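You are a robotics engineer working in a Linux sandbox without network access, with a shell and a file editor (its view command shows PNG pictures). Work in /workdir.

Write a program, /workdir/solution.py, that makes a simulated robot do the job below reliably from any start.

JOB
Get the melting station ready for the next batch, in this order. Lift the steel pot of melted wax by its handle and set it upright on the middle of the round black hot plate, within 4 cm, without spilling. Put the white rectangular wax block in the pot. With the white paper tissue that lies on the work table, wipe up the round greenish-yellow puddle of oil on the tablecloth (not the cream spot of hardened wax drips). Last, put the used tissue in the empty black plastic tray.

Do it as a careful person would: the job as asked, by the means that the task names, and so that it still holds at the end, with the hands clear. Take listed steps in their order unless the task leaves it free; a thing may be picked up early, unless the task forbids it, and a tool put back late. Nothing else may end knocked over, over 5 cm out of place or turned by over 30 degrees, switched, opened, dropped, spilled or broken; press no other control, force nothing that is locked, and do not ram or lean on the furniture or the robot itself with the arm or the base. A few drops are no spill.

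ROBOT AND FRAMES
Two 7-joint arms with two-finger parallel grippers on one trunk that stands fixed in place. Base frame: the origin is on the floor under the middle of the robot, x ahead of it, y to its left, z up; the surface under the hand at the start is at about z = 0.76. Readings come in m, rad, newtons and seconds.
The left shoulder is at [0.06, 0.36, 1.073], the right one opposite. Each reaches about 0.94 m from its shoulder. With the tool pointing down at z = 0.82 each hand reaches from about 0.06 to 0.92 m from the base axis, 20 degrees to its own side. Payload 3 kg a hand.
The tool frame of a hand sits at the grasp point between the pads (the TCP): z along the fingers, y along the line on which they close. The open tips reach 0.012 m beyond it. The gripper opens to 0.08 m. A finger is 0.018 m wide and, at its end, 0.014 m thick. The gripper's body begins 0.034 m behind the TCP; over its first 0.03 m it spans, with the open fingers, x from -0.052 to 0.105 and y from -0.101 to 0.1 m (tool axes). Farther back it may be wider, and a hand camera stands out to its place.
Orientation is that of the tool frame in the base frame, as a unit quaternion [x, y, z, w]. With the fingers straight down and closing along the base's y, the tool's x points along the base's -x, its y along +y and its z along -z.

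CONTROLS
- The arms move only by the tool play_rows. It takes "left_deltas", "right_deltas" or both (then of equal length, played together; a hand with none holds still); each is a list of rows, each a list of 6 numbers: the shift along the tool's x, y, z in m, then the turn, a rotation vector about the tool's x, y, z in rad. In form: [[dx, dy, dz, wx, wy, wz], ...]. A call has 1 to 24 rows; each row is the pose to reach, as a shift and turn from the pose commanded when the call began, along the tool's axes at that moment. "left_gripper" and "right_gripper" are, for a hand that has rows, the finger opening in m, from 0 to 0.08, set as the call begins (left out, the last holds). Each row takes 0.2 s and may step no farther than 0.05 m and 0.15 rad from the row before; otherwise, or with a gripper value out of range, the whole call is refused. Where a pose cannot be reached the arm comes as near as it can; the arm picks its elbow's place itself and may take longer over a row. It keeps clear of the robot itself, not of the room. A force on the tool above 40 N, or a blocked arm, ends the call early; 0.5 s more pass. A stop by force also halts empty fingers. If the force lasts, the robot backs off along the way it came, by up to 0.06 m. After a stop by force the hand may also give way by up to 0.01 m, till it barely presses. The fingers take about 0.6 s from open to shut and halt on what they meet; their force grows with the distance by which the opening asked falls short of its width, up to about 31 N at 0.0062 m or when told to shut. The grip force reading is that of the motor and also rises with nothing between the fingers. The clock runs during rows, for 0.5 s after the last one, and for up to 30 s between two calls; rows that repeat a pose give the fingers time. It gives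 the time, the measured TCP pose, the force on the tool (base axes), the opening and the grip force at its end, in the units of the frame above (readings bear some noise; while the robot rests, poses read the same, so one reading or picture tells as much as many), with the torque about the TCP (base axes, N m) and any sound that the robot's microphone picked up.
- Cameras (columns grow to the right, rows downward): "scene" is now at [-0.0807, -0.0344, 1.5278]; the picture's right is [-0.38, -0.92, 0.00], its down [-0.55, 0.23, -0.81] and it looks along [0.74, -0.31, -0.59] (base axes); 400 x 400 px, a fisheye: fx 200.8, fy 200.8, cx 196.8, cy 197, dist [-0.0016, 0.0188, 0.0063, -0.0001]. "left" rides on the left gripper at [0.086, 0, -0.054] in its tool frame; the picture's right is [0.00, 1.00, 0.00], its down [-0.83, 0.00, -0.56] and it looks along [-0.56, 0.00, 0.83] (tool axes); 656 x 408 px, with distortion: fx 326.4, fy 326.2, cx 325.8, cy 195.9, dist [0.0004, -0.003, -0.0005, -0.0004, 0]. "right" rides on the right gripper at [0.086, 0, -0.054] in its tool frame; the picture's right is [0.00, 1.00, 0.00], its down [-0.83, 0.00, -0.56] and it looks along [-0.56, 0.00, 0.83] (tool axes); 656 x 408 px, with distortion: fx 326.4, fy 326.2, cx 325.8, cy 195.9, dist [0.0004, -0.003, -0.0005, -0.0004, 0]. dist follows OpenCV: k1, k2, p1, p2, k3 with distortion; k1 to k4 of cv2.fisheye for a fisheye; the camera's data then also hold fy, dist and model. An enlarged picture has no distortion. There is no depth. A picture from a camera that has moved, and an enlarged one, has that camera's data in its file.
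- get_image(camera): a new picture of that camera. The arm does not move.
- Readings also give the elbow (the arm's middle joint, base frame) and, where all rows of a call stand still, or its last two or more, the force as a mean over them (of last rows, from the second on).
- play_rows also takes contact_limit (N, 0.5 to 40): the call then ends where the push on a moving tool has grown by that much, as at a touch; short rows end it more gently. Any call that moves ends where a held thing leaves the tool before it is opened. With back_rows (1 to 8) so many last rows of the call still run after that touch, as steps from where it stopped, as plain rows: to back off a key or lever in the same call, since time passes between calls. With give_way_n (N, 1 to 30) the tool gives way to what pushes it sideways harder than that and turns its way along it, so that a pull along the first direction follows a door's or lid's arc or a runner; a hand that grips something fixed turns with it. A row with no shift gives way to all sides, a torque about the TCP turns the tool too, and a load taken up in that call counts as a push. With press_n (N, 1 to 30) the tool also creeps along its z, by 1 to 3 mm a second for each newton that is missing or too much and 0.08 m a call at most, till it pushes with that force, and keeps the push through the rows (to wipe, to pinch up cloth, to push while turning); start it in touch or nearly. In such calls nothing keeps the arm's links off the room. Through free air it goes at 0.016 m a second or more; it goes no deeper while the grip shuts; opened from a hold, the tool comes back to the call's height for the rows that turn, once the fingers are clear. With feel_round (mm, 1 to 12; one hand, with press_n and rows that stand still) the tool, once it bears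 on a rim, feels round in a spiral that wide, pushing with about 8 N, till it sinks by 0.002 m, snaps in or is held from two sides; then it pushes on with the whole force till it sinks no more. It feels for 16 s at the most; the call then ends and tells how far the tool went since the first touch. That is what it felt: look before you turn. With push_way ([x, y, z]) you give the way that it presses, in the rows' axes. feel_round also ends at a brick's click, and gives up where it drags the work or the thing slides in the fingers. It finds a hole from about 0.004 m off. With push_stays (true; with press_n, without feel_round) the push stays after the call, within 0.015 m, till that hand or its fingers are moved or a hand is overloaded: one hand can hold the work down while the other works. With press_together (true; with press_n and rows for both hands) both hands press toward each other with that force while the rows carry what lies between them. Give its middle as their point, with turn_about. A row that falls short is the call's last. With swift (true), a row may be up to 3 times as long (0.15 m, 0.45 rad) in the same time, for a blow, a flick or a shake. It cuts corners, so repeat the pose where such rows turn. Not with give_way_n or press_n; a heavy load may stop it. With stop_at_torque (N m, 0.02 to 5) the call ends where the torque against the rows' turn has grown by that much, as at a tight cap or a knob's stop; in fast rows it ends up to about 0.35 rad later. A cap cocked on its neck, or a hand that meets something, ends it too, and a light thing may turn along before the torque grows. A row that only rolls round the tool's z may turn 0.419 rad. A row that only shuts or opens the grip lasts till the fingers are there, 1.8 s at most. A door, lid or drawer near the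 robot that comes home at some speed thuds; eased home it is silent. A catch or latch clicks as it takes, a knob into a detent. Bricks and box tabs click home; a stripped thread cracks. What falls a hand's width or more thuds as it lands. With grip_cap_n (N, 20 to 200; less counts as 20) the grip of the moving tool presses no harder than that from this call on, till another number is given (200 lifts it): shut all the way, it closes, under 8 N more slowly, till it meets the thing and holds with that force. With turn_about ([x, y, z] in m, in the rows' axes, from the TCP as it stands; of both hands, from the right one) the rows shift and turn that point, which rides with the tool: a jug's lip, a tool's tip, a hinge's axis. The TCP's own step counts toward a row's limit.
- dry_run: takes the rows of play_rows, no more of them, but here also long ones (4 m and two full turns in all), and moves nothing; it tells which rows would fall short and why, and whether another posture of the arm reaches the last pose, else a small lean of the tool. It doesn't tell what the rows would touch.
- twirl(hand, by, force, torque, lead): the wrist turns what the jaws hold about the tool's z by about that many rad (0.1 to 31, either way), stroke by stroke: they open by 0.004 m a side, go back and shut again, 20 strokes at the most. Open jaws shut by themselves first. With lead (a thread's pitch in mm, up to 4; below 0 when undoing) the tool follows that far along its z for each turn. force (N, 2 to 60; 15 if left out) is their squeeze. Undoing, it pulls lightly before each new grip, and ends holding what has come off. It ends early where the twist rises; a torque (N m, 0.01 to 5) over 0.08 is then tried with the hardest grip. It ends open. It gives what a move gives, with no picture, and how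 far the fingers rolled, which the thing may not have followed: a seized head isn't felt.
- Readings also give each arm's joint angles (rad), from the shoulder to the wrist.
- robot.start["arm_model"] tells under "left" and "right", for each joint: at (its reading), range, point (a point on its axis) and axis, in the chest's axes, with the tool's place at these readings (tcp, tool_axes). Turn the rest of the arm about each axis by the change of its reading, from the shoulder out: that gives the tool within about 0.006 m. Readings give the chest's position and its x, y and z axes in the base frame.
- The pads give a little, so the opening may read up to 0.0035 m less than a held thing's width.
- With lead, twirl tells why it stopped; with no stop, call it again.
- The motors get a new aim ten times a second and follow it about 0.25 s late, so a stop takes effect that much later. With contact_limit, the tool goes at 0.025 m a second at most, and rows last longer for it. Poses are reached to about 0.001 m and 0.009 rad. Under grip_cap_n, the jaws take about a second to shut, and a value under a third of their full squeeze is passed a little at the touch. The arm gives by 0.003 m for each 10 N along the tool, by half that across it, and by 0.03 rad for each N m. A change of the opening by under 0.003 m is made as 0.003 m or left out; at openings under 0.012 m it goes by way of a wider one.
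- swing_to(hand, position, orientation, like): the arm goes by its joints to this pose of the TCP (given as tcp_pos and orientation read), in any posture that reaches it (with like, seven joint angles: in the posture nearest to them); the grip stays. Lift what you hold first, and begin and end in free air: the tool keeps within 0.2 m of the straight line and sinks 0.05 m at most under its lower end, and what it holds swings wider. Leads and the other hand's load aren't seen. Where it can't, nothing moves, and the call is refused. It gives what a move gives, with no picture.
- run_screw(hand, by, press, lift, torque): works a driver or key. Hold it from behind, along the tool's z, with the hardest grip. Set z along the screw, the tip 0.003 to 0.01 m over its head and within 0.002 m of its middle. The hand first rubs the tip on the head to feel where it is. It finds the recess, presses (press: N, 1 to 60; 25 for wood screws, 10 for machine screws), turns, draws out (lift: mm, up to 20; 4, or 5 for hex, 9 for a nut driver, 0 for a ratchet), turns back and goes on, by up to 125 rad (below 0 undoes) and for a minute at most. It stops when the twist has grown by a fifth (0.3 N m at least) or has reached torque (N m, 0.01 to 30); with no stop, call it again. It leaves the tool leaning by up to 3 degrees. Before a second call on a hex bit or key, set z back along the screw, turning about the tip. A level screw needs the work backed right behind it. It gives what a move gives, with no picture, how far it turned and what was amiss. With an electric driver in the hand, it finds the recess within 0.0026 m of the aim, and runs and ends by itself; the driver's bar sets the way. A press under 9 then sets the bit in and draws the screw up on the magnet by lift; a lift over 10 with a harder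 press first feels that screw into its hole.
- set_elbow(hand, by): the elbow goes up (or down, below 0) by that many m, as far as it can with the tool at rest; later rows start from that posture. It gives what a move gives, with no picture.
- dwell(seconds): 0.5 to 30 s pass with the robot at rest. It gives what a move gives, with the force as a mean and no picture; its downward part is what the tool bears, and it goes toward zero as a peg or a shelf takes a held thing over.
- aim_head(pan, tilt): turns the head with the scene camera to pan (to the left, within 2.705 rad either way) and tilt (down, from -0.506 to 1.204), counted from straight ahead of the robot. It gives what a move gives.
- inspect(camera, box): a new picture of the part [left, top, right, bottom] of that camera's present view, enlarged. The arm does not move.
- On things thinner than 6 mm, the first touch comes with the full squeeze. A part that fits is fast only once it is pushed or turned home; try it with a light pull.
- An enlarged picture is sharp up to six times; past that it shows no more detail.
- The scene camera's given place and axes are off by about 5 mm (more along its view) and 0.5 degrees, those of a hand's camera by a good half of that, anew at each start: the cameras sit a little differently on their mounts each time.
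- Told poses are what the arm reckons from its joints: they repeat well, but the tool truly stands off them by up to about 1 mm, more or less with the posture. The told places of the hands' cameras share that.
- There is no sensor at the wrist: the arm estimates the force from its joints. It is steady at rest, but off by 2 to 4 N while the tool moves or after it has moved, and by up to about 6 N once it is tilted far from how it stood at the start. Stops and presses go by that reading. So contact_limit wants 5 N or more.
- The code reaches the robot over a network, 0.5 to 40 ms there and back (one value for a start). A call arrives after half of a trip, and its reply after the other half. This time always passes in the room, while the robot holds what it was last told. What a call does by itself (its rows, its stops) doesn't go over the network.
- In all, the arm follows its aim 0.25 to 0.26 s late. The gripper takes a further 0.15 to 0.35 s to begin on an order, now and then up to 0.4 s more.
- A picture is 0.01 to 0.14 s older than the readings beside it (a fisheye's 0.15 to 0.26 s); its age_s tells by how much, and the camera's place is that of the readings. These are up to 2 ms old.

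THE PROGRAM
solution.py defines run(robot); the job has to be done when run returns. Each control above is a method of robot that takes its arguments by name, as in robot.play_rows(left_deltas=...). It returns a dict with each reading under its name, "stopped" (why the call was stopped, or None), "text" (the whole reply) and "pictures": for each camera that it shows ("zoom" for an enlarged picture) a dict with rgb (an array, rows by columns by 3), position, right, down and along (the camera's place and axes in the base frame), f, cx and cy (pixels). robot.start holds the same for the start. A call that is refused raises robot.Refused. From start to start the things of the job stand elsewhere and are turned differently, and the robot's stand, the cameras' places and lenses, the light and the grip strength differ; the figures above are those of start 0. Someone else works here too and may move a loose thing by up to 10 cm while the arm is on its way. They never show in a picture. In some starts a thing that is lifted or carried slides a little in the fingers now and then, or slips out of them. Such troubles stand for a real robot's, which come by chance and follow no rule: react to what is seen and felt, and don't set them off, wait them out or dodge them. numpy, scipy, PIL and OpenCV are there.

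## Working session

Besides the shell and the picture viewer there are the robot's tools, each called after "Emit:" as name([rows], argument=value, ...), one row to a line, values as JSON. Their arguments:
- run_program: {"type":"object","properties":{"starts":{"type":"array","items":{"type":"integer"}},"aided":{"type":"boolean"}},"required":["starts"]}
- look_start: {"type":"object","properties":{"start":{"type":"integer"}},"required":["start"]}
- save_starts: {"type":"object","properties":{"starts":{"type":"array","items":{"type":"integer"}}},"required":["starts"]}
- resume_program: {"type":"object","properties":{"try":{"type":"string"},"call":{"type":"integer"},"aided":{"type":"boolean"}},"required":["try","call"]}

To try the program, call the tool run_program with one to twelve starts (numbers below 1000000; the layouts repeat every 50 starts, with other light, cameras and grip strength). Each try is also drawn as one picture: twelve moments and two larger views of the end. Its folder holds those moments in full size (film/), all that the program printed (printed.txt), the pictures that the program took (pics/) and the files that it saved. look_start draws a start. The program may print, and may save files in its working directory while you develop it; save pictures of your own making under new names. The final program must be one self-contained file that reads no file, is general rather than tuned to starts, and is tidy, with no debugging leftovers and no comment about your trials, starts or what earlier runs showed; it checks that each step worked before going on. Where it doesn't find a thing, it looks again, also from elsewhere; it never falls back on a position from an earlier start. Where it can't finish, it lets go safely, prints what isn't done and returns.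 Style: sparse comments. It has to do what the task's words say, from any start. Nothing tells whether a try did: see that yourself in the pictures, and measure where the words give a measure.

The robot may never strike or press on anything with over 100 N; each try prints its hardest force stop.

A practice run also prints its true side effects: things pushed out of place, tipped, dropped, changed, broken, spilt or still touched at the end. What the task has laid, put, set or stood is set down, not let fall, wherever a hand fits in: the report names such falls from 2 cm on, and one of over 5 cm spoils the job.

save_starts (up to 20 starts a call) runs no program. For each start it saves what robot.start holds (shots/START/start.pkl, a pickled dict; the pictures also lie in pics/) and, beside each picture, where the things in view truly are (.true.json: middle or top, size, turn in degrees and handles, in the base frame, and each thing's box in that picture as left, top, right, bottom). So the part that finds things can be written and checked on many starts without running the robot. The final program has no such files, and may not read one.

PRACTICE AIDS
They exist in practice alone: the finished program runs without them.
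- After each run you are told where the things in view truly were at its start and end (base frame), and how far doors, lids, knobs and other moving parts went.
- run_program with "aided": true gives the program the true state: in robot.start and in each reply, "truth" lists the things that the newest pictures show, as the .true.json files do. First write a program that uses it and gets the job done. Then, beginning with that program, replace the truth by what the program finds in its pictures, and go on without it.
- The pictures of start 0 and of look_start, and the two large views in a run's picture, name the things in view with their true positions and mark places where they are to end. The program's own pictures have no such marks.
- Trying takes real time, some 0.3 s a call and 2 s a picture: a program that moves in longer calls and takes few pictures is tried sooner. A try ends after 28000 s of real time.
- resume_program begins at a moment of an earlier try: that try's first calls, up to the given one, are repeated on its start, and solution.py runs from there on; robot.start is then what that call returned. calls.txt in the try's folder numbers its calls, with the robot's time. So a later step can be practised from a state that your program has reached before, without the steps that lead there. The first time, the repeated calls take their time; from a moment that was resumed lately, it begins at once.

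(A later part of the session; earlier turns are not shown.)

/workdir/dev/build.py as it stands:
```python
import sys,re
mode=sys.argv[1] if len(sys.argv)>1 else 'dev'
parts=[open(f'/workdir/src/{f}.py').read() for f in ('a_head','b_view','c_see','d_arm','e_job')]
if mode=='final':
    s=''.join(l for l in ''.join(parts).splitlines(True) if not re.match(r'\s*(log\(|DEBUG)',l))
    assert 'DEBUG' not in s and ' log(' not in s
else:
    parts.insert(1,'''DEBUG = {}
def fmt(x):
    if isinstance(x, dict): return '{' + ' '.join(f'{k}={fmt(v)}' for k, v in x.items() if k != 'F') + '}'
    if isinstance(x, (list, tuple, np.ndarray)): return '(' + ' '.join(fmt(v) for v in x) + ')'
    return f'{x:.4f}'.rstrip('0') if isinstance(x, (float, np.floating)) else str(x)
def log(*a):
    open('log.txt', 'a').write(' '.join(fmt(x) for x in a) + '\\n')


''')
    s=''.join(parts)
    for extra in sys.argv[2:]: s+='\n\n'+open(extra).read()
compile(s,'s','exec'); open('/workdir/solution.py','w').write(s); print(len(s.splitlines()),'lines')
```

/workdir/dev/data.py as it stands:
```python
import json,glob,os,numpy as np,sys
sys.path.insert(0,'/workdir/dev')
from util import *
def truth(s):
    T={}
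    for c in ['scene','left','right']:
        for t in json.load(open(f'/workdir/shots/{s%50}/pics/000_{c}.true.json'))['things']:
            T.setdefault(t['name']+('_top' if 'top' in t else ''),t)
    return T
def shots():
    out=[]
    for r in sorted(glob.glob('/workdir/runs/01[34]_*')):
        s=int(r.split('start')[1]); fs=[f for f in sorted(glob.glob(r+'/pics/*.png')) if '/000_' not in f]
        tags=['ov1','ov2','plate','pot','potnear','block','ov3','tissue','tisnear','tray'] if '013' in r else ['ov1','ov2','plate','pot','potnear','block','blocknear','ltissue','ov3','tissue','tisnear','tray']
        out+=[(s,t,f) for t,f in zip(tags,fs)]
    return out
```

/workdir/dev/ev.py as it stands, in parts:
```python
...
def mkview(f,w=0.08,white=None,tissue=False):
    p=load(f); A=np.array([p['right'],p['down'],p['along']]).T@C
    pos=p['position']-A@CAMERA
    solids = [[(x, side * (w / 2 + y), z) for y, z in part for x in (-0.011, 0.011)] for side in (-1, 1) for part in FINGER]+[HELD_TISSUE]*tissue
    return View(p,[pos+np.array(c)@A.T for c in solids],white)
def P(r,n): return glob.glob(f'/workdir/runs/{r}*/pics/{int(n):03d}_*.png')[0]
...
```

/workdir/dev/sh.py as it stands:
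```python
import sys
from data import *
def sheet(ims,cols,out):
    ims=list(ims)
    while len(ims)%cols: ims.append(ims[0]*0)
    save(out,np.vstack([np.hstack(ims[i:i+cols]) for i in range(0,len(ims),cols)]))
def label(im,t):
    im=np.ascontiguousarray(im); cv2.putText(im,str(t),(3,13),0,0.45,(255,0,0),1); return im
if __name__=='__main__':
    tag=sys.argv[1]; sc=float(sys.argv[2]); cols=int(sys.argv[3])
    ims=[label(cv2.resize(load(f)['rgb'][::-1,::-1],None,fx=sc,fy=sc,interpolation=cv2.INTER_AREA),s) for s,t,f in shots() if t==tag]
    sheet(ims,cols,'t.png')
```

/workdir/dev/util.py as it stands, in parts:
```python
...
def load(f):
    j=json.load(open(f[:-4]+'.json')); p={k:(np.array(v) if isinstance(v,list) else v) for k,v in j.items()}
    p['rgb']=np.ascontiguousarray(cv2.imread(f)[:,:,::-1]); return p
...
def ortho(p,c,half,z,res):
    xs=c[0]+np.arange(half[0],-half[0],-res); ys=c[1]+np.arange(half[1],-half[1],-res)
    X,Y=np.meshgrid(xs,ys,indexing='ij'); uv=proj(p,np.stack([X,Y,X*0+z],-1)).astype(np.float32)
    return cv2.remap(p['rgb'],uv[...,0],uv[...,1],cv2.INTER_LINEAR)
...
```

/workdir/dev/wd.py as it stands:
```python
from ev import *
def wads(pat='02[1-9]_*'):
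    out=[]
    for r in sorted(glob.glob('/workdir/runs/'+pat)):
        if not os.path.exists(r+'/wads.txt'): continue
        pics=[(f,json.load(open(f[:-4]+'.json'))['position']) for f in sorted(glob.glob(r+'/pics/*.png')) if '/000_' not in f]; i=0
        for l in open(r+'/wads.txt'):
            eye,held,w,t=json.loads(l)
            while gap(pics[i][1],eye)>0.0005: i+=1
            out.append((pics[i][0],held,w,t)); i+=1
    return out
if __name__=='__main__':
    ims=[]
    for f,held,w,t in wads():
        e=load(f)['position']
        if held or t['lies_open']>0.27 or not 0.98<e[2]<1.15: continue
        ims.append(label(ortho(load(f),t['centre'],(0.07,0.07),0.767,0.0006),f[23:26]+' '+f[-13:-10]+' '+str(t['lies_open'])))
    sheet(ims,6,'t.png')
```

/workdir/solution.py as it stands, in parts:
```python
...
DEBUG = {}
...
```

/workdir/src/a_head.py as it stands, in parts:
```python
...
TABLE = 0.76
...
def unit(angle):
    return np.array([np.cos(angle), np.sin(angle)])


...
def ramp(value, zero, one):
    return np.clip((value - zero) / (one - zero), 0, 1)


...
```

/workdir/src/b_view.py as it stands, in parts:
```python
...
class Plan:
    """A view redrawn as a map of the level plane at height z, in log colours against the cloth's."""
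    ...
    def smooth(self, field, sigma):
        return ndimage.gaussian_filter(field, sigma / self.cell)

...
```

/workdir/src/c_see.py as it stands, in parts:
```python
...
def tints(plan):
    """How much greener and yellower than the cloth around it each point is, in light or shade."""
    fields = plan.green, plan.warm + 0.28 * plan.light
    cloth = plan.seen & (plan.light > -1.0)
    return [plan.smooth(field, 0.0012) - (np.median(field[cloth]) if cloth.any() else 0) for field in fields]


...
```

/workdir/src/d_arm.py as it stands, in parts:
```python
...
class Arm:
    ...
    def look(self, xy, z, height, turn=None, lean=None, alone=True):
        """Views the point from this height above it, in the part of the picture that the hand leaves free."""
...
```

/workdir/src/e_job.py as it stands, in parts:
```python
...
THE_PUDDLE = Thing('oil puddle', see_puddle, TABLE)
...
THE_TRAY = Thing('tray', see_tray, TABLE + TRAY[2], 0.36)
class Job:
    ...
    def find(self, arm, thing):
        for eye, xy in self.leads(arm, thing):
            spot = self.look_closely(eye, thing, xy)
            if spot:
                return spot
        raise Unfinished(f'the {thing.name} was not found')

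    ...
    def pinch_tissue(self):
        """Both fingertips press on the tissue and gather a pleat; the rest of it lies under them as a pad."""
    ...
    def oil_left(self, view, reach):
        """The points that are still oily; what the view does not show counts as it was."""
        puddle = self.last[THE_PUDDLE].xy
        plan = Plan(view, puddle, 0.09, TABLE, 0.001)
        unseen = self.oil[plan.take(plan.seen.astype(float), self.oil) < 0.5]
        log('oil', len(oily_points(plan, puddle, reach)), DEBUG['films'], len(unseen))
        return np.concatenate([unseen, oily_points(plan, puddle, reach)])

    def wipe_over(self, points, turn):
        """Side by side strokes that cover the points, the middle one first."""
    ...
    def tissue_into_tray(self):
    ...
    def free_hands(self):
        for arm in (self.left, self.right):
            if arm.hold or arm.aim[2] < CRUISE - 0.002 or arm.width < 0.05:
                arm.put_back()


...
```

```bash
cd /workdir; grep -n -B3 -A3 '40 N' runs/023_start120/log.txt | grep -v '^[0-9]*-close' | cut -c1-330 | head -24; sed -n '84,92p' runs/023_start120/calls.txt | cut -c1-250; ls runs/023_start120/film; cat dev/pv.py
```

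```text
42-  ended right 153.4 (0.7358 -0.0657 0.7748) (0.7353 -0.0659 0.768) stopped in row 9 (right hand): the force on the tool changed by as much as was asked; the commanded pose now lies on the row's lin ()
43-touch (0.7358 -0.0657 0.7748) (-2.3 -1.4 2.8)
44-take tissue 0.0022 156.7
45:  ended right 165.3 (0.5418 -0.0456 0.774) (0.5053 -0.0257 0.8038) stopped in row 15 (right hand): the force on the tool passed its limit at 40 N (the readings are from after the stop); the command ()
46:SETBACK the right arm did not get there (stopped in row 15 (right hand): the force on the tool passed its limit at 40 N (the readings are from after the stop); the commanded pose is now the measured one)
49-hover tissue ((0.7249 -0.0467) 1.1951 1.4012) {w0.043=0.5183 size=(0.0758 0.0195)}
--
70-take tissue 0.0019 294.
71-stroke (0.6 -0.074) (0.5053 -0.0257) 0.0017 306.6
72-stroke (0.6006 -0.0547) (0.514 -0.0106) 0.0017 312.3
73:  ended right 313.4 (0.5362 -0.0345 0.7995) (0.5921 -0.0885 0.7934) stopped in row 3 (right hand): the force on the tool passed its limit at 40 N (the readings are from after the stop); the commande ()
74:SETBACK the right arm did not get there (stopped in row 3 (right hand): the force on the tool passed its limit at 40 N (the readings are from after the stop); the commanded pose is now the measured one)
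75-  ended right 335.5 (0.5952 -0.065 0.7746) (0.5938 -0.0664 0.7724) stopped in row 4 (right hand): the force on the tool changed by as much as was asked; the commanded pose now lies on the row's lin ()
--
94-  ended right 398.3 (0.5898 -0.0705 0.7746) (0.5898 -0.0712 0.768) stopped in row 9 (right hand): the force on the tool changed by as much as was asked; the commanded pose now lies on the row's lin ()
95-touch (0.5898 -0.0705 0.7746) (-0.7 -1.3 0.6)
96-take tissue 0.0024 405.1
97:  ended right 406.1 (0.5883 -0.0715 0.7879) (0.5898 -0.0705 0.8326) stopped in row 3 (right hand): the force on the tool passed its limit at 40 N (the readings are from after the stop); the commande ()
98:SETBACK the right arm did not get there (stopped in row 3 (right hand): the force on the tool passed its limit at 40 N (the readings are from after the stop); the commanded pose is now the measured one)
99-  ended right 416.8 (0.5902 -0.071 0.7746) (0.5898 -0.0705 0.7726) stopped in row 4 (right hand): the force on the tool changed by as much as was asked; the commanded pose now lies on the row's lin ()
100-Traceback (most recent call last):
101-  File "solution.py", line 932, in run
--
103-    ~~~~~~~~~~~~~^^^^^^^^^^^^^
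84 140.9 s get_image
85 145.0 s play_rows
86 145.0 s get_image
87 147.1 s play_rows
88 148.3 s play_rows
89 148.3 s get_image
90 151.1 s play_rows
91 153.4 s play_rows
92 154.2 s play_rows
00_0s.png
01_29s.png
02_47s.png
03_74s.png
04_102s.png
05_130s.png
06_157s.png
07_195s.png
08_232s.png
09_288s.png
10_347s.png
11_424s.png
import sys; sys.path.insert(0,'/workdir/dev')
from sh import *
fs=sys.argv[3:]; sc=float(sys.argv[1]); cols=int(sys.argv[2])
ims=[]
for f in fs:
    r,n=f.split(':'); g=glob.glob(f'/workdir/runs/{r}*/pics/{int(n):03d}_*.png')[0]
    ims.append(label(cv2.resize(load(g)['rgb'][::-1,::-1],None,fx=sc,fy=sc,interpolation=cv2.INTER_AREA),f))
sheet(ims,cols,'/workdir/dev/t.png')
```

View /workdir/runs/023_start120/film.png

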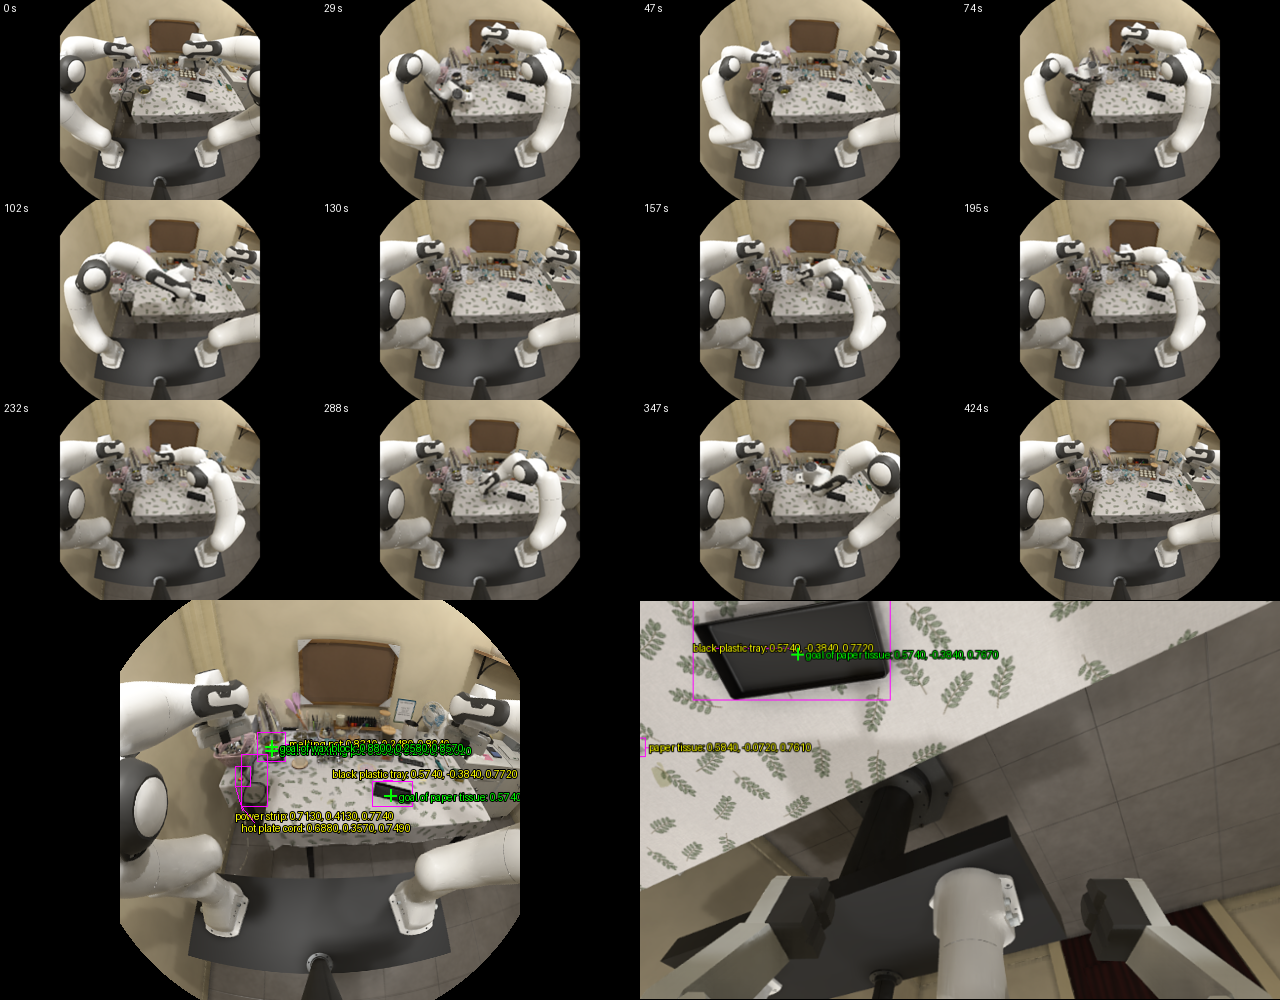

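```bash
cd /workdir; for r in runs/*/; do n=$(grep -c '^stroke' $r/log.txt 2>/dev/null); m=$(grep -c 'ended.*40 N' $r/log.txt 2>/dev/null); [ "${n:-0}" -gt 0 -o "${m:-0}" -gt 0 ] && echo -n "$(basename $r):$n/$m "; done; echo; grep -l '40 N' runs/*/printed.txt runs/*/calls.txt 2>/dev/null; for s in 123 124; do echo == $s; sed -n '/PLAN/p;/take tissue/,$p' runs/023_start$s/log.txt | grep -v '^stroke\|elbow\|^touch' | cut -c1-150 | head -36; done
```

```text
016_start50:5/0 016_start71:6/0 018_start62:3/0 018_start71:3/0 018_start74:18/0 021_start104:15/0 021_start107:7/0 021_start111:6/0 022_start102:6/0 022_start105:6/0 022_start106:8/0 022_start108:7/0 022_start109:8/0 023_start120:2/3 023_start121:8/1 023_start123:7/0 023_start124:6/0 
runs/023_start120/printed.txt
== 123
SETBACK-PLAN 3 /workdir/runs/023_start123
take tissue 0.002 160.8
SETBACK-INJECT tissue (0.4239 -0.0624 1.0243)
SETBACK the tissue slipped out
close right tray ((0.4622 -0.4292) 1.8251 1.6875) {w0.085=1.6875}
close right tissue ((0.4465 -0.0537) -2.4955 1.7421) {w0.043=0.5063 size=(0.0528 0.0334)}
hover tissue ((0.4401 -0.0616) 1.4885 1.7326) {w0.043=0.4266 size=(0.0469 0.0313)}
  ended right 211.8 (0.4465 -0.053 0.7748) (0.4465 -0.0537 0.768) stopped in row 8 (right hand): the force on the tool changed by as much as was asked
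take tissue 0.002 218.7
oil 113 ((113 0.4782 -0.1207 0.0323 0.0445)) 0
oil 0 () 0
hover tray ((0.4637 -0.4293) 1.8251 1.6957) {w0.085=1.6957}
tray there 4534 0.7713
close right tray ((0.4619 -0.4293) 1.8251 1.7317) {w0.085=1.7317}
hover tray ((0.4642 -0.4293) 1.8251 1.6715) {w0.085=1.6715}
tray (0.4508 -0.4314 0.7824)
close right tray ((0.4619 -0.4292) 1.8251 1.6633) {w0.085=1.6633}
tissue in tray True {w0.085=1.6633 wad=260}
END 278.2
== 124
SETBACK-PLAN 4 /workdir/runs/023_start124
take tissue 0.0028 117.6
oil 1067 ((1067 0.5336 -0.0501 0.071 0.0287)) 0
oil 0 () 0
SETBACK-INJECT tissue (0.5417 -0.2362 0.9656)
SETBACK the tissue slipped out
close right tray ((0.5658 -0.3071) 0.5914 1.7794) {w0.085=1.7794}
tissue in tray False {w0.085=1.7794 wad=0}
close right tissue None {w0.043=0.6209 size=0}
close right tissue None {w0.043=0.6085 size=0}
close right tissue ((0.5519 -0.1662) 1.446 0.7882) {w0.043=0.7882}
close right tissue None {w0.043=0.6862 size=0}
close right tissue None {w0.043=0.6848 size=0}
close right tissue None {w0.043=0.5338 size=0}
close right tissue None {w0.043=0.6222 size=0}
close right tissue None {w0.043=0.4625 size=0}
close right tissue ((0.3761 -0.3007) 1.5878 0.8049) {w0.043=0.5924 size=(0.0916 0.0093)}
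close right tissue None {w0.043=0.6168 size=(0.1493 0.0862)}
close right tissue ((0.3598 -0.4129) 0.959 0.8276) {w0.043=0.7229 size=(0.0896 0.0439)}
close right tissue None {w0.043=0.4558 size=(0.1831 0.1412)}
close right tissue None {w0.043=0.5884 size=0}
close right tissue None {w0.043=0.5399 size=0}
Traceback (most recent call last):
  File "solution.py", line 932, in run
    job.carry_out(steps[0][1])
    ~~~~~~~~~~~~~^^^^^^^^^^^^^
  File "solution.py", line 908, in carry_out
    return step()
  File "solution.py", line 886, in tissue_into_tray
    self.pinch_tissue()
    ~~~~~~~~~~~~~~~~~^^
  File "solution.py", line 813, in pinch_tissue
    tissue = self.approach(arm, self.tissue, hover)
  File "solution.py", line 671, in approach
    spot = spot or self.find(arm, thing)
                   ~~~~~~~~~^^^^^^^^^^^^
```

```bash
cd /workdir/dev; cat ev.py | head -60; cat wd2.py; cat sh.py | head -60; grep -n get_image ../runs/023_start121/calls.txt | awk '$2>160{printf "%s:%s ", $1,$2}' | sed 's/[0-9]*:\([0-9]*:\)/\1/g'
```

```text
import sys,time
from sh import *
DEBUG={}
def log(*a): pass
for f in ('a_head','b_view','c_see'): exec(open(f'/workdir/src/{f}.py').read())
C=np.array([[0,1,0],[-0.829,0,-0.56],[-0.56,0,0.829]])
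def mkview(f,w=0.08,white=None,tissue=False):
    p=load(f); A=np.array([p['right'],p['down'],p['along']]).T@C
    pos=p['position']-A@CAMERA
    solids = [[(x, side * (w / 2 + y), z) for y, z in part for x in (-0.011, 0.011)] for side in (-1, 1) for part in FINGER]+[HELD_TISSUE]*tissue
    return View(p,[pos+np.array(c)@A.T for c in solids],white)
def P(r,n): return glob.glob(f'/workdir/runs/{r}*/pics/{int(n):03d}_*.png')[0]
def tru(s,k):
    T=truth(s)
    if k=='pot':
        t=T['melting pot']; a=np.radians(t['yaw']+90); return np.array(t['centre'][:2])+0.05*unit(a),a,2*np.pi
    if k=='plate': return np.array(T['hot plate_top']['top'][:2]),0,np.pi
    if k=='block': return np.array(T['wax block']['centre'][:2]),np.radians(T['wax block']['yaw']),np.pi
    if k=='tissue': return np.array(T['paper tissue']['centre'][:2]),np.radians(63.4),np.pi
    if k=='tray': return np.array(T['black plastic tray']['centre'][:2]),np.radians(T['black plastic tray']['yaw']),np.pi
    if k=='puddle': return np.array(T['paper tissue']['centre'][:2])+[-0.181,0.014],0,np.pi
from wd import *
def log(*a): pass
import ev; ev.log=log
for f,held,w,t in wads():
    e=load(f)['position']
    if held or t['lies_open']>0.27 or t['centre'][1]<-0.25: continue
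    v=mkview(f,w); c=np.array(t['centre'][:2]); DEBUG.clear(); r=see_wad(v,c+0.003,0.12 if e[2]>0.98 else 0.04,0.767)
    print(f[23:26],f[-13:-10],round(e[2],2),t['lies_open'],r and (((r.xy-c)*1000).round(),round(r.score,2),round(r.angle%np.pi,2)),np.round(DEBUG.get('size',0),3))
print('false')
for f in sorted(glob.glob('/workdir/runs/019*/pics/*_right.png')):
    s=int(f.split('start')[1][:3]); p=load(f); e=p['position']
    if not 1.0<e[2]<1.14 or p['along'][2]>-0.9 or '/000' in f: continue
    v=mkview(f); c=e[:2]+p['along'][:2]*0.3; DEBUG.clear(); r=see_wad(v,c,0.14,0.767)
    if r and gap(r.xy,tru(s,'tissue')[0])>0.03: print(s,f[-13:-10],(r.xy-tru(s,'puddle')[0]).round(2),round(r.score,2),np.round(DEBUG['size'],3))
print('tray'); neg=[]
for f in sorted(glob.glob('/workdir/runs/0[12][13489]_*/pics/*_right.png')):
    if int(f.split('runs/')[1][:3])<13: continue
    s=int(f.split('start')[1].split('/')[0]); p=load(f); e=p['position']; c,a,_=tru(s,'tray')
    if gap(e[:2],c)>0.2 or not 1.05<e[2]<1.2: continue
    v=mkview(f); t=see_tray(v,c,0.05,0)
    if t: tissue_lies_in(v,t); neg.append((int(DEBUG['wad']),f[14:17]+'/%d/'%s+f[-13:-10]))
print(len(neg),[n for n in neg if n[0]>0])
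import sys
from data import *
def sheet(ims,cols,out):
    ims=list(ims)
    while len(ims)%cols: ims.append(ims[0]*0)
    save(out,np.vstack([np.hstack(ims[i:i+cols]) for i in range(0,len(ims),cols)]))
def label(im,t):
    im=np.ascontiguousarray(im); cv2.putText(im,str(t),(3,13),0,0.45,(255,0,0),1); return im
if __name__=='__main__':
    tag=sys.argv[1]; sc=float(sys.argv[2]); cols=int(sys.argv[3])
    ims=[label(cv2.resize(load(f)['rgb'][::-1,::-1],None,fx=sc,fy=sc,interpolation=cv2.INTER_AREA),s) for s,t,f in shots() if t==tag]
    sheet(ims,cols,'t.png')
108:179.7 110:182.6 112:184.4 114:185.9 117:189.2 120:192.3 122:194.1 124:195.9 126:197.6 128:199.3 150:243.0 152:245.7 155:249.2 158:252.2 161:258.1 164:263.4 166:265.0 168:266.6 170:268.2 172:269.8 175:274.9 178:279.8 181:283.0 184:285.8 189:292.8 191:296.2 193:298.6 195:300.0 197:301.6 199:303.2 201:304.8 204:310.1 207:314.8 209:316.4 211:318.1 214:321.6 217:324.4 220:330.4 223:336.1 225:337.8 227:339.3 245:385.3 257:414.3 259:416.9 261:418.4 267:427.1 
```

```bash
cd /workdir/dev; cat > wv.py <<'EOF'
from ev import *
ims=[]
for a in sys.argv[1:]:
    r,xy,ns=a.split(':'); c=np.array(eval(xy))
    for n in ns.split(','):
        x=ortho(load(P(r,n)),c,(0.075,0.075),0.765,0.0006)
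        x=np.clip((x-np.median(x))*1.6+170,0,255).astype(np.uint8)
        ims.append(label(x,r[-3:]+':'+n))
sheet(ims,5,'t.png')
EOF
grep -n get_image ../runs/023_start124/calls.txt | awk '$2>165{printf "%s:%s ", $1,$2}' | sed 's/[0-9]*:\([0-9]*:\)/\1/g'; echo; grep -n get_image ../runs/023_start120/calls.txt | awk '$2>165{printf "%s:%s ", $1,$2}' | sed 's/[0-9]*:\([0-9]*:\)/\1/g'
python wv.py 023_start121:0.67,-0.165:110,152,158,166,172,178,223,227 023_start124:0.546,-0.235:105,107
```

```text
93:167.3 102:179.9 104:181.6 106:183.2 108:184.8 110:186.4 112:188.0 114:190.0 116:191.7 118:193.5 120:195.1 122:196.9 124:198.3 127:201.3 129:203.2 131:204.8 
107:186.7 109:190.1 112:195.6 115:200.1 126:224.7 128:228.3 131:233.6 134:237.7 154:270.1 156:273.5 158:275.7 161:282.1 184:343.2 186:346.6 188:348.8 190:350.3 192:352.6 194:354.9 196:357.1 198:358.7 200:361.0 202:363.5 204:365.3 206:367.0 208:368.8 210:370.6 212:372.3 214:374.7 217:381.5 220:387.2 Traceback (most recent call last):
  File "/workdir/dev/wv.py", line 6, in <module>
    x=ortho(load(P(r,n)),c,(0.075,0.075),0.765,0.0006)
                 ~^^^^^
  File "/workdir/dev/ev.py", line 12, in P
    def P(r,n): return glob.glob(f'/workdir/runs/{r}*/pics/{int(n):03d}_*.png')[0]
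                       ~~~~~~~~~~~~~~~~~~~~~~~~~~~~~~~~~~~~~~~~~~~~~~~~~~~~~~~~^^^
IndexError: list index out of range
```

```bash
cd /workdir/dev; ls ../runs/023_start121/pics/*.png | xargs -n1 basename | tr '\n' ' '; echo; ls ../runs/023_start120/pics/*.png | xargs -n1 basename | cut -c1-3| tr '\n' ' '; echo; ls ../runs/023_start124/pics/*.png | xargs -n1 basename | cut -c1-3| tr '\n' ' '
```

```text
000_left.png 000_right.png 000_scene.png 004_left.png 006_left.png 008_left.png 011_left.png 014_left.png 018_right.png 019_left.png 028_left.png 030_right.png 040_left.png 042_left.png 045_left.png 047_left.png 051_left.png 066_left.png 069_left.png 071_left.png 074_left.png 079_left.png 087_left.png 094_left.png 099_right.png 101_right.png 104_right.png 107_right.png 110_right.png 112_right.png 116_right.png 133_right.png 135_right.png 138_right.png 140_right.png 143_right.png 146_right.png 148_right.png 151_right.png 153_right.png 155_right.png 180_right.png 182_right.png 186_right.png 189_right.png 192_right.png 196_right.png 198_right.png 200_right.png 202_right.png 204_right.png 207_right.png 211_right.png 214_right.png 217_right.png 222_right.png 225_right.png 227_right.png 229_right.png 231_right.png 233_right.png 235_right.png 238_right.png 242_right.png 244_right.png 246_right.png 249_right.png 252_right.png 255_right.png 259_right.png 261_right.png 263_right.png 283_right.png 296_right.png 299_right.png 301_right.png 307_right.png 
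000 000 000 004 006 008 011 014 018 019 035 037 040 044 045 053 055 065 067 070 072 076 083 090 094 096 098 101 103 105 109 131 133 137 140 153 155 159 162 184 187 189 192 218 221 223 225 227 229 231 233 235 237 240 242 244 246 248 250 253 257 
000 000 000 004 006 008 011 014 018 019 028 030 039 041 044 047 062 067 070 072 075 077 080 083 104 116 126 128 131 133 135 137 139 141 144 146 148 150 153 155 158 
```

```bash
cd /workdir/dev; python wv.py 023_start121:0.67,-0.165:135,182,186,189,192,202,211,222,244,261 023_start120:0.745,-0.06:133,137,155 023_start120:0.59,-0.07:187,221,223,231,250 023_start124:0.546,-0.235:126,128
```

```text
(no output)
```

View /workdir/dev/t.png

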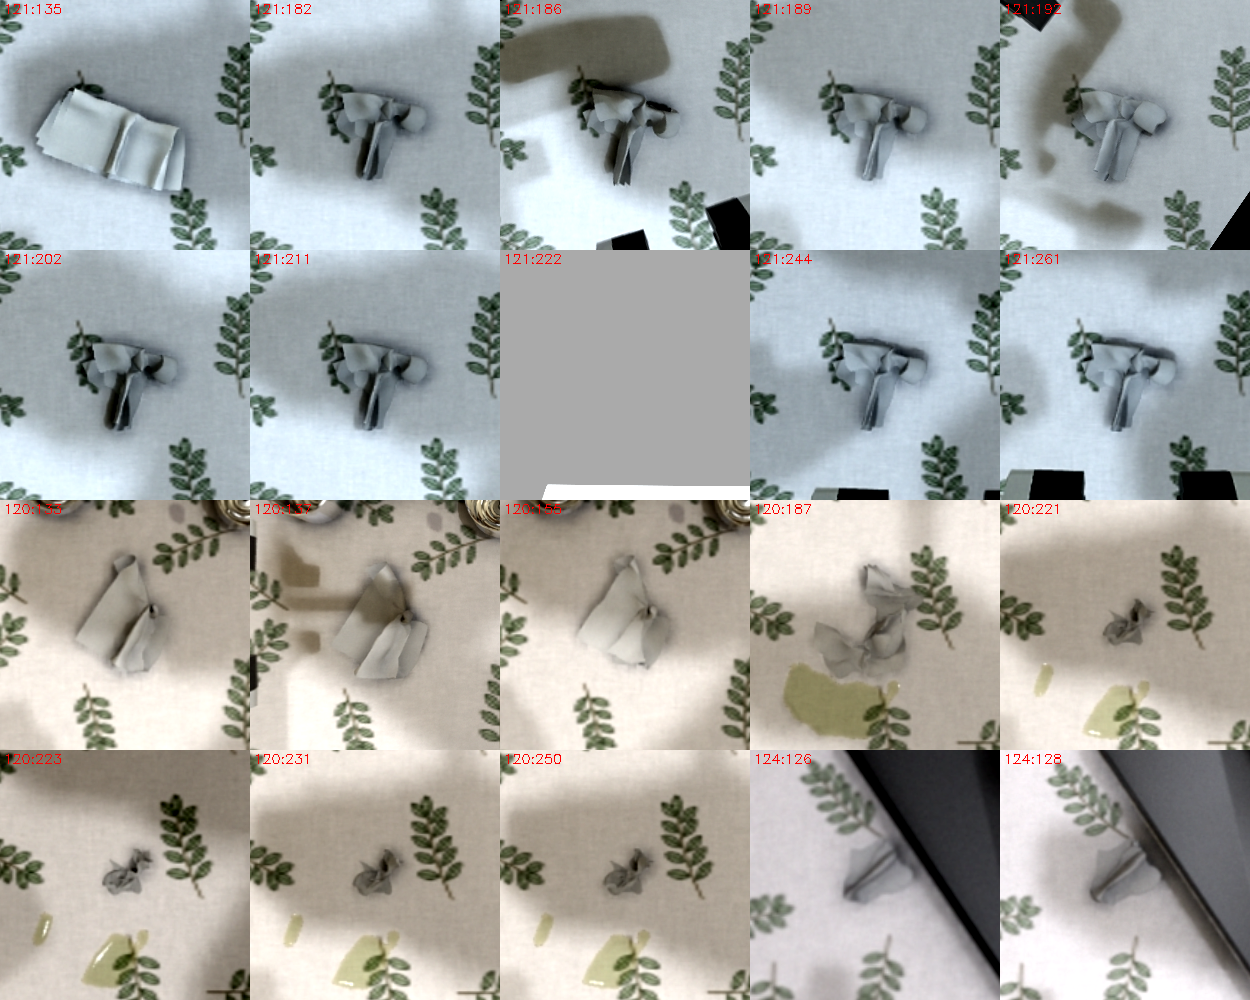

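```bash
cd /workdir/dev; cat > x6.py <<'EOF'
import os, re
def run(robot):
    job = Job(robot); arm = job.right; turn = 0.85 * arm.outward
    k = int(re.search(r'start(\d+)', os.getcwd()).group(1))
    try:
        p = job.find(arm, THE_PUDDLE).xy; job.oil = job.oil_left(job.view, 0.05); job.find(arm, THE_TRAY)
        job.pinch_tissue()
        touch = job.touch
        for off in [[0.003, 0.0015, 0.0, -0.001], [0.0015, 0.0015, 0.0015, -0.001], [0.0005, 0.0005, 0.0005, -0.001]][k % 3]:
            job.touch = touch + off + 0.001
            log('OFF', off)
            try:
                job.wipe_over(job.oil, turn)
            except Setback as s:
                log('SETBACK', s)
            left = job.oil_left(arm.look(p + 0.015 * unit(turn), TABLE, 0.34, turn), 0.08)
            if len(left) < 15: break
        job.touch = touch
        job.tissue_into_tray()
    except (Setback, Unfinished, robot.Refused) as trouble:
        print('Stopped', trouble); job.free_hands()
    log('END', DEBUG['t'])
EOF
cd ..; python dev/build.py dev dev/x6.py
```

```text
964 lines
```

Emit:
run_program(starts=[120,121,122])

```text
start 120: the program crashed; ended at 118 s after 62 calls; force stops 0; side effects: none; picture: runs/024_start120/film.png
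truly, at the start (base frame, m): melting pot middle [0.58, 0.14, 0.792], turned -90.0 degrees; hot plate top [0.88, 0.26, 0.832], turned -90.0 degrees; wax block middle [0.397, -0.16, 0.769], turned -47.0 degrees; paper tissue middle [0.731, -0.064, 0.767], its own corners [[0.735, -0.014, 0.766], [0.731, -0.014, 0.766], [0.731, -0.014, 0.767], [0.735, -0.015, 0.767]], 29% lying open; black plastic tray middle [0.574, -0.384, 0.772], turned 71.0 degrees; power strip switch middle [0.669, 0.412, 0.79], turned to 12.0 degrees (shut -12.0, open 12.0); hot plate plug middle [0.75, 0.413, 0.79], turned -90.0 degrees; hot plate cord middle [0.688, 0.357, 0.749]; power strip middle [0.713, 0.413, 0.774], turned -90.0 degrees; empty tealight tin middle [0.825, 0.456, 0.868], turned -93.0 degrees; empty tealight tin middle [0.813, 0.452, 0.847], turned -74.0 degrees; empty tealight tin middle [0.851, 0.445, 0.872], turned -80.0 degrees; empty tealight tin middle [0.803, 0.472, 0.84], turned -91.0 degrees; empty tealight tin middle [0.8, 0.496, 0.855], turned -90.0 degrees; heat dial middle [0.836, 0.199, 0.782], turned to 0.0 degrees (shut 0.0, open 180.0); plastic beaker middle [0.818, 0.095, 0.816], turned -132.0 degrees
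truly, at the end (base frame, m): melting pot middle [0.58, 0.14, 0.792], turned -90.0 degrees; hot plate top [0.88, 0.26, 0.832], turned -90.0 degrees; wax block middle [0.397, -0.16, 0.769], turned -47.0 degrees; paper tissue middle [0.573, -0.384, 0.766], its own corners [[0.599, -0.388, 0.764], [0.586, -0.382, 0.764], [0.573, -0.376, 0.764], [0.576, -0.36, 0.764]], 12% lying open; black plastic tray middle [0.574, -0.384, 0.772], turned 71.0 degrees; power strip switch middle [0.669, 0.412, 0.79], turned to 12.0 degrees (shut -12.0, open 12.0); fringed coaster middle [0.768, -0.284, 0.762], turned -90.0 degrees; power strip middle [0.713, 0.413, 0.774], turned -90.0 degrees; hot plate cord middle [0.688, 0.357, 0.749]; hot plate plug middle [0.75, 0.413, 0.79], turned -90.0 degrees; empty tealight tin middle [0.825, 0.456, 0.868], turned -93.0 degrees; empty tealight tin middle [0.813, 0.452, 0.847], turned -74.0 degrees; empty tealight tin middle [0.803, 0.472, 0.84], turned -91.0 degrees; empty tealight tin middle [0.8, 0.496, 0.855], turned -90.0 degrees; empty tealight tin middle [0.799, 0.528, 0.87], turned -107.0 degrees; empty tealight tin middle [0.851, 0.445, 0.872], turned -80.0 degrees
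truly, parts that move: power strip switch turns from -12 (shut) to 12 (open) degrees: 12 at the start, 12 to 12 on the way, 12 at the end; heat dial turns from 0 (shut) to 180 (open) degrees: 0 at the start, 0 to 0 on the way, 0 at the end
Traceback (most recent call last):
  File "solution.py", line 964, in run
    log('END', DEBUG['t'])
               ~~~~~^^^^^
KeyError: 't'

start 121: the program crashed; ended at 100 s after 54 calls; force stops 0; side effects: none; picture: runs/024_start121/film.png
truly, at the start (base frame, m): melting pot middle [0.58, 0.04, 0.792], turned -90.0 degrees; hot plate top [0.88, 0.16, 0.832], turned -90.0 degrees; wax block middle [0.423, -0.072, 0.769], turned -136.0 degrees; paper tissue middle [0.731, -0.164, 0.767], its own corners [[0.735, -0.114, 0.766], [0.731, -0.114, 0.766], [0.731, -0.114, 0.767], [0.735, -0.115, 0.767]], 29% lying open; black plastic tray middle [0.452, -0.446, 0.772], turned -132.0 degrees; power strip switch middle [0.669, 0.312, 0.79], turned to 12.0 degrees (shut -12.0, open 12.0); hot plate cord middle [0.688, 0.257, 0.749]; power strip middle [0.713, 0.313, 0.774], turned -90.0 degrees; hot plate plug middle [0.75, 0.313, 0.79], turned -90.0 degrees; plastic beaker middle [0.818, -0.005, 0.816], turned -132.0 degrees; heat dial middle [0.836, 0.099, 0.782], turned to 0.0 degrees (shut 0.0, open 180.0); empty tealight tin middle [0.8, 0.396, 0.855], turned -90.0 degrees; wood slice coaster middle [0.814, -0.001, 0.765], turned -50.0 degrees; hot plate middle [0.88, 0.16, 0.796], turned -90.0 degrees; empty tealight tin middle [0.799, 0.428, 0.87], turned -107.0 degrees; empty tealight tin middle [0.836, 0.402, 0.86], turned 172.0 degrees
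truly, at the end (base frame, m): melting pot middle [0.58, 0.04, 0.792], turned -90.0 degrees; hot plate top [0.88, 0.16, 0.832], turned -90.0 degrees; wax block middle [0.423, -0.072, 0.769], turned -136.0 degrees; paper tissue middle [0.456, -0.446, 0.768], its own corners [[0.48, -0.438, 0.764], [0.465, -0.451, 0.768], [0.453, -0.441, 0.764], [0.457, -0.432, 0.768]], 11% lying open; black plastic tray middle [0.452, -0.446, 0.772], turned -132.0 degrees; power strip switch middle [0.669, 0.312, 0.79], turned to 12.0 degrees (shut -12.0, open 12.0); empty tealight tin middle [0.799, 0.428, 0.87], turned -107.0 degrees; power strip middle [0.713, 0.313, 0.774], turned -90.0 degrees; hot plate plug middle [0.75, 0.313, 0.79], turned -90.0 degrees; empty tealight tin middle [0.8, 0.396, 0.855], turned -90.0 degrees; empty tealight tin middle [0.825, 0.356, 0.868], turned -93.0 degrees; hot plate cord middle [0.688, 0.257, 0.749]; empty tealight tin middle [0.818, 0.433, 0.857], turned -103.0 degrees; empty tealight tin middle [0.851, 0.345, 0.872], turned -80.0 degrees; empty tealight tin middle [0.836, 0.402, 0.86], turned 172.0 degrees; fringed coaster middle [0.768, -0.384, 0.762], turned -90.0 degrees
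truly, parts that move: power strip switch turns from -12 (shut) to 12 (open) degrees: 12 at the start, 12 to 12 on the way, 12 at the end; heat dial turns from 0 (shut) to 180 (open) degrees: 0 at the start, 0 to 0 on the way, 0 at the end
Traceback (most recent call last):
  File "solution.py", line 964, in run
    log('END', DEBUG['t'])
               ~~~~~^^^^^
KeyError: 't'

start 122: the program crashed; ended at 125 s after 65 calls; force stops 0; side effects: none; picture: runs/024_start122/film.png
truly, at the start (base frame, m): melting pot middle [0.53, 0.09, 0.792], turned -90.0 degrees; hot plate top [0.83, 0.21, 0.832], turned -90.0 degrees; wax block middle [0.431, -0.194, 0.769], turned -13.0 degrees; paper tissue middle [0.681, -0.114, 0.767], its own corners [[0.685, -0.064, 0.766], [0.681, -0.064, 0.766], [0.681, -0.064, 0.767], [0.685, -0.065, 0.767]], 29% lying open; black plastic tray middle [0.485, -0.473, 0.772], turned -30.0 degrees; power strip switch middle [0.619, 0.362, 0.79], turned to 12.0 degrees (shut -12.0, open 12.0); hot plate cord middle [0.638, 0.307, 0.749]; fringed coaster middle [0.718, -0.334, 0.762], turned -90.0 degrees; hot plate plug middle [0.7, 0.363, 0.79], turned -90.0 degrees; plastic beaker middle [0.768, 0.045, 0.816], turned -132.0 degrees; power strip middle [0.663, 0.363, 0.774], turned -90.0 degrees; heat dial middle [0.786, 0.149, 0.782], turned to 0.0 degrees (shut 0.0, open 180.0); empty tealight tin middle [0.763, 0.402, 0.847], turned -74.0 degrees; empty tealight tin middle [0.775, 0.406, 0.868], turned -93.0 degrees; wood slice coaster middle [0.764, 0.049, 0.765], turned -50.0 degrees; glass votive candle middle [0.839, -0.33, 0.786], turned -84.0 degrees
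truly, at the end (base frame, m): melting pot middle [0.53, 0.09, 0.792], turned -90.0 degrees; hot plate top [0.83, 0.21, 0.832], turned -90.0 degrees; wax block middle [0.431, -0.194, 0.769], turned -13.0 degrees; paper tissue middle [0.494, -0.468, 0.767], its own corners [[0.493, -0.478, 0.765], [0.492, -0.482, 0.764], [0.509, -0.463, 0.764], [0.514, -0.485, 0.764]], 9% lying open; black plastic tray middle [0.485, -0.473, 0.772], turned -30.0 degrees; power strip switch middle [0.619, 0.362, 0.79], turned to 12.0 degrees (shut -12.0, open 12.0); hot plate plug middle [0.7, 0.363, 0.79], turned -90.0 degrees; empty tealight tin middle [0.775, 0.406, 0.868], turned -93.0 degrees; power strip middle [0.663, 0.363, 0.774], turned -90.0 degrees; empty tealight tin middle [0.749, 0.478, 0.87], turned -107.0 degrees; empty tealight tin middle [0.763, 0.402, 0.847], turned -74.0 degrees; empty tealight tin middle [0.75, 0.446, 0.855], turned -90.0 degrees; hot plate cord middle [0.638, 0.307, 0.749]; empty tealight tin middle [0.786, 0.452, 0.86], turned 172.0 degrees; empty tealight tin middle [0.768, 0.483, 0.857], turned -103.0 degrees; fringed coaster middle [0.718, -0.334, 0.762], turned -90.0 degrees
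truly, parts that move: power strip switch turns from -12 (shut) to 12 (open) degrees: 12 at the start, 12 to 12 on the way, 12 at the end; heat dial turns from 0 (shut) to 180 (open) degrees: 0 at the start, 0 to 0 on the way, 0 at the end
Traceback (most recent call last):
  File "solution.py", line 964, in run
    log('END', DEBUG['t'])
               ~~~~~^^^^^
KeyError: 't'
```

```bash
cd /workdir; for r in runs/024*; do echo == $r; grep -E '^OFF|^oil|SETBACK|^touch|^take|in tray' $r/log.txt | cut -c1-200; done
```

```text
== runs/024_start120
oil 2264 ((2264 0.5558 -0.0511 0.1049 0.055)) 0
touch (0.7362 -0.0658 0.7747) (-0.9 -1.1 0.5)
take tissue 0.0022 36.2
OFF 0.003
oil 1402 ((911 0.5395 -0.0651 0.0733 0.0333) (491 0.5429 -0.0307 0.0785 0.0272)) 0
OFF 0.0015
oil 299 ((299 0.5339 -0.068 0.0525 0.0373)) 0
OFF 0.
oil 0 () 0
tissue in tray True {w0.085=1.565 wad=1243}
== runs/024_start121
oil 2190 ((2190 0.5493 -0.153 0.0993 0.0573)) 0
touch (0.7292 -0.1685 0.7746) (-1. -0.3 0.6)
take tissue 0.0019 37.4
OFF 0.0015
oil 1784 ((1784 0.5341 -0.1464 0.0668 0.0312)) 0
OFF 0.0015
oil 0 () 0
tissue in tray True {w0.085=1.2819 wad=543}
== runs/024_start122
oil 2162 ((2162 0.5023 -0.1019 0.1048 0.0551)) 0
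touch (0.6824 -0.1162 0.7745) (-0.8 0.6 0.)
take tissue 0.0024 40.2
OFF 0.0005
oil 2032 ((2032 0.4906 -0.0947 0.07 0.0351)) 0
OFF 0.0005
oil 229 ((42 0.478 -0.1208 0.0255 0.0459) (187 0.4956 -0.0713 0.0739 0.0213)) 0
OFF 0.0005
oil 0 () 0
tissue in tray True {w0.085=1.6299 wad=1125}
```

```bash
cd /workdir/dev; cat wd.py | head -20; cat > wd3.py <<'EOF'
from ev import *
import json
def pics(r): return sorted(glob.glob(f'/workdir/runs/{r}/pics/*_right.png'))
num=lambda f:int(os.path.basename(f)[:3])
import os
def cases():
    out=[]
    for r,spans in {'023_start120':[(133,140,(0.742,-0.055)),(155,162,(0.745,-0.055)),(187,192,(0.59,-0.07)),(221,257,(0.588,-0.071))],
                    '023_start121':[(135,155,(0.657,-0.163)),(182,263,(0.676,-0.165))],
                    '023_start123':[(150,160,(0.446,-0.054))],
                    '023_start124':[(116,158,(0.549,-0.233))]}.items():
        for a,b,c in spans:
            out+=[(f,np.array(c)) for f in pics(r) if a<=num(f)<=b]
    from wd import wads
    for f,held,w,t in wads():
        if not(held or t['lies_open']>0.27 or t['centre'][1]<-0.25): out.append((f,np.array(t['centre'][:2])))
    return out
def inview(v,c):
    p=Plan(v,c,0.025,0.765,0.005); return p.seen.all()
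if __name__=='__main__':
    for f,c in cases():
        v=mkview(f); print(f[14:26],num(f),round(v.eye[2],2),inview(v,c),end='; ')
    print([num(f) for f in pics('023_start123')])
EOF
python wd3.py
```

```text
from ev import *
def wads(pat='02[1-9]_*'):
    out=[]
    for r in sorted(glob.glob('/workdir/runs/'+pat)):
        if not os.path.exists(r+'/wads.txt'): continue
        pics=[(f,json.load(open(f[:-4]+'.json'))['position']) for f in sorted(glob.glob(r+'/pics/*.png')) if '/000_' not in f]; i=0
        for l in open(r+'/wads.txt'):
            eye,held,w,t=json.loads(l)
            while gap(pics[i][1],eye)>0.0005: i+=1
            out.append((pics[i][0],held,w,t)); i+=1
    return out
if __name__=='__main__':
    ims=[]
    for f,held,w,t in wads():
        e=load(f)['position']
        if held or t['lies_open']>0.27 or not 0.98<e[2]<1.15: continue
        ims.append(label(ortho(load(f),t['centre'],(0.07,0.07),0.767,0.0006),f[23:26]+' '+f[-13:-10]+' '+str(t['lies_open'])))
    sheet(ims,6,'t.png')
023_start120 133 1.05 True; 023_start120 137 0.9 True; 023_start120 140 1.05 True; 023_start120 155 1.05 True; 023_start120 159 0.9 True; 023_start120 162 1.05 True; 023_start120 187 1.05 True; 023_start120 189 1.05 True; 023_start120 192 0.9 True; 023_start120 221 1.05 True; 023_start120 223 1.05 True; 023_start120 225 1.05 True; 023_start120 227 1.05 True; 023_start120 229 1.05 True; 023_start120 231 1.05 True; 023_start120 233 1.05 True; 023_start120 235 1.05 True; 023_start120 237 1.05 True; 023_start120 240 1.05 False; 023_start120 242 1.05 True; 023_start120 244 1.05 False; 023_start120 246 1.05 False; 023_start120 248 1.05 True; 023_start120 250 1.05 True; 023_start120 253 0.9 True; 023_start120 257 1.05 True; 023_start121 135 1.05 True; 023_start121 138 1.05 True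; 023_start121 140 1.05 True; 023_start121 143 0.9 True; 023_start121 146 1.05 True; 023_start121 148 1.05 True; 023_start121 151 1.05 True; 023_start121 153 1.05 True; 023_start121 155 1.05 True; 023_start121 182 1.05 True; 023_start121 186 0.9 True; 023_start121 189 1.05 True; 023_start121 192 0.9 True; 023_start121 196 1.05 True; 023_start121 198 1.05 True; 023_start121 200 1.05 True; 023_start121 202 1.05 True; 023_start121 204 1.05 True; 023_start121 207 0.9 True; 023_start121 211 1.05 True; 023_start121 214 0.9 True; 023_start121 217 1.05 True; 023_start121 222 1.14 False; 023_start121 225 1.05 True; 023_start121 227 1.05 True; 023_start121 229 1.05 True; 023_start121 231 1.05 True; 023_start121 233 1.05 True; 023_start121 235 1.05 True; 023_start121 238 0.9 True; 023_start121 242 1.05 True; 023_start121 244 1.05 True; 023_start121 246 1.05 True; 023_start121 249 0.9 True; 023_start121 252 1.05 True; 023_start121 255 0.9 True; 023_start121 259 1.05 True; 023_start121 261 1.05 True; 023_start121 263 1.05 True; 023_start124 116 1.1 False; 023_start124 126 1.14 True; 023_start124 128 1.05 True; 023_start124 131 1.05 True; 023_start124 133 1.05 True; 023_start124 135 1.05 True; 023_start124 137 1.05 True; 023_start124 139 1.05 True; 023_start124 141 1.05 True; 023_start124 144 1.05 True; 023_start124 146 1.05 False; 023_start124 148 1.05 False; 023_start124 150 1.05 False; 023_start124 153 1.05 False; 023_start124 155 1.05 True; 023_start124 158 1.05 True; 021_start104 39 1.22 True; 021_start104 42 1.05 True; 021_start104 45 0.9 True; 021_start104 76 1.22 False; 021_start104 79 1.05 True; 021_start104 83 0.9 True; 021_start104 114 1.22 True; 021_start104 116 1.05 True; 021_start104 120 0.9 True; 021_start107 35 1.22 True; 021_start107 37 1.05 True; 021_start107 41 0.9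 True; 021_start107 68 1.22 True; 021_start107 71 1.05 True; 021_start107 75 0.9 True; 021_start107 105 1.22 True; 021_start107 107 1.05 True; 021_start107 111 0.9 True; 021_start111 35 1.22 True; 021_start111 37 1.05 True; 021_start111 41 0.9 True; 021_start111 69 1.22 False; 021_start111 71 1.05 True; 021_start111 75 0.9 True; 021_start111 104 1.22 True; 021_start111 107 1.05 True; 021_start111 111 0.9 True; [0, 18, 47, 59, 98, 100, 102, 106, 108, 111, 114, 143, 145, 148, 167, 174, 176, 178, 181, 183, 190]
```

```bash
cd /workdir/dev; cat > wd4.py <<'EOF'
from wd3 import *
def creases(plan):
    green, yellow = tints(plan)
    leaf = ndimage.binary_opening(green > 0.024) | ndimage.binary_opening((yellow > 0.13) & (plan.light > -0.6))
    light = plan.smooth(plan.light, 0.0007)
    free = ~ndimage.binary_dilation(leaf | ~plan.seen, iterations=4)
    return ramp(ndimage.black_tophat(light, 7), 0.04, 0.12) * free, ramp(plan.smooth(plan.light, 0.003) - plan.smooth(plan.light, 0.0009), 0.015, 0.05) * free
ims=[]
for r,n,c in [('023_start120',133,(0.742,-0.055)),('023_start120',187,(0.59,-0.07)),('023_start120',223,(0.588,-0.071)),('023_start121',135,(0.657,-0.163)),('023_start121',189,(0.676,-0.165)),('023_start124',128,(0.549,-0.233)),('023_start123',145,(0.446,-0.054))]:
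    v=mkview(P(r,n)); p=Plan(v,np.array(c),0.09,0.767,0.001)
    a,b=creases(p); g=lambda x:np.repeat(np.clip(x*255,0,255).astype(np.uint8)[::-1,::-1,None],3,2)
    ims.append(np.vstack([g(np.exp(p.light)*0.8),g(a),g(b)]))
sheet(ims,7,'t.png')
EOF
python wd4.py
```

```text
(no output)
```

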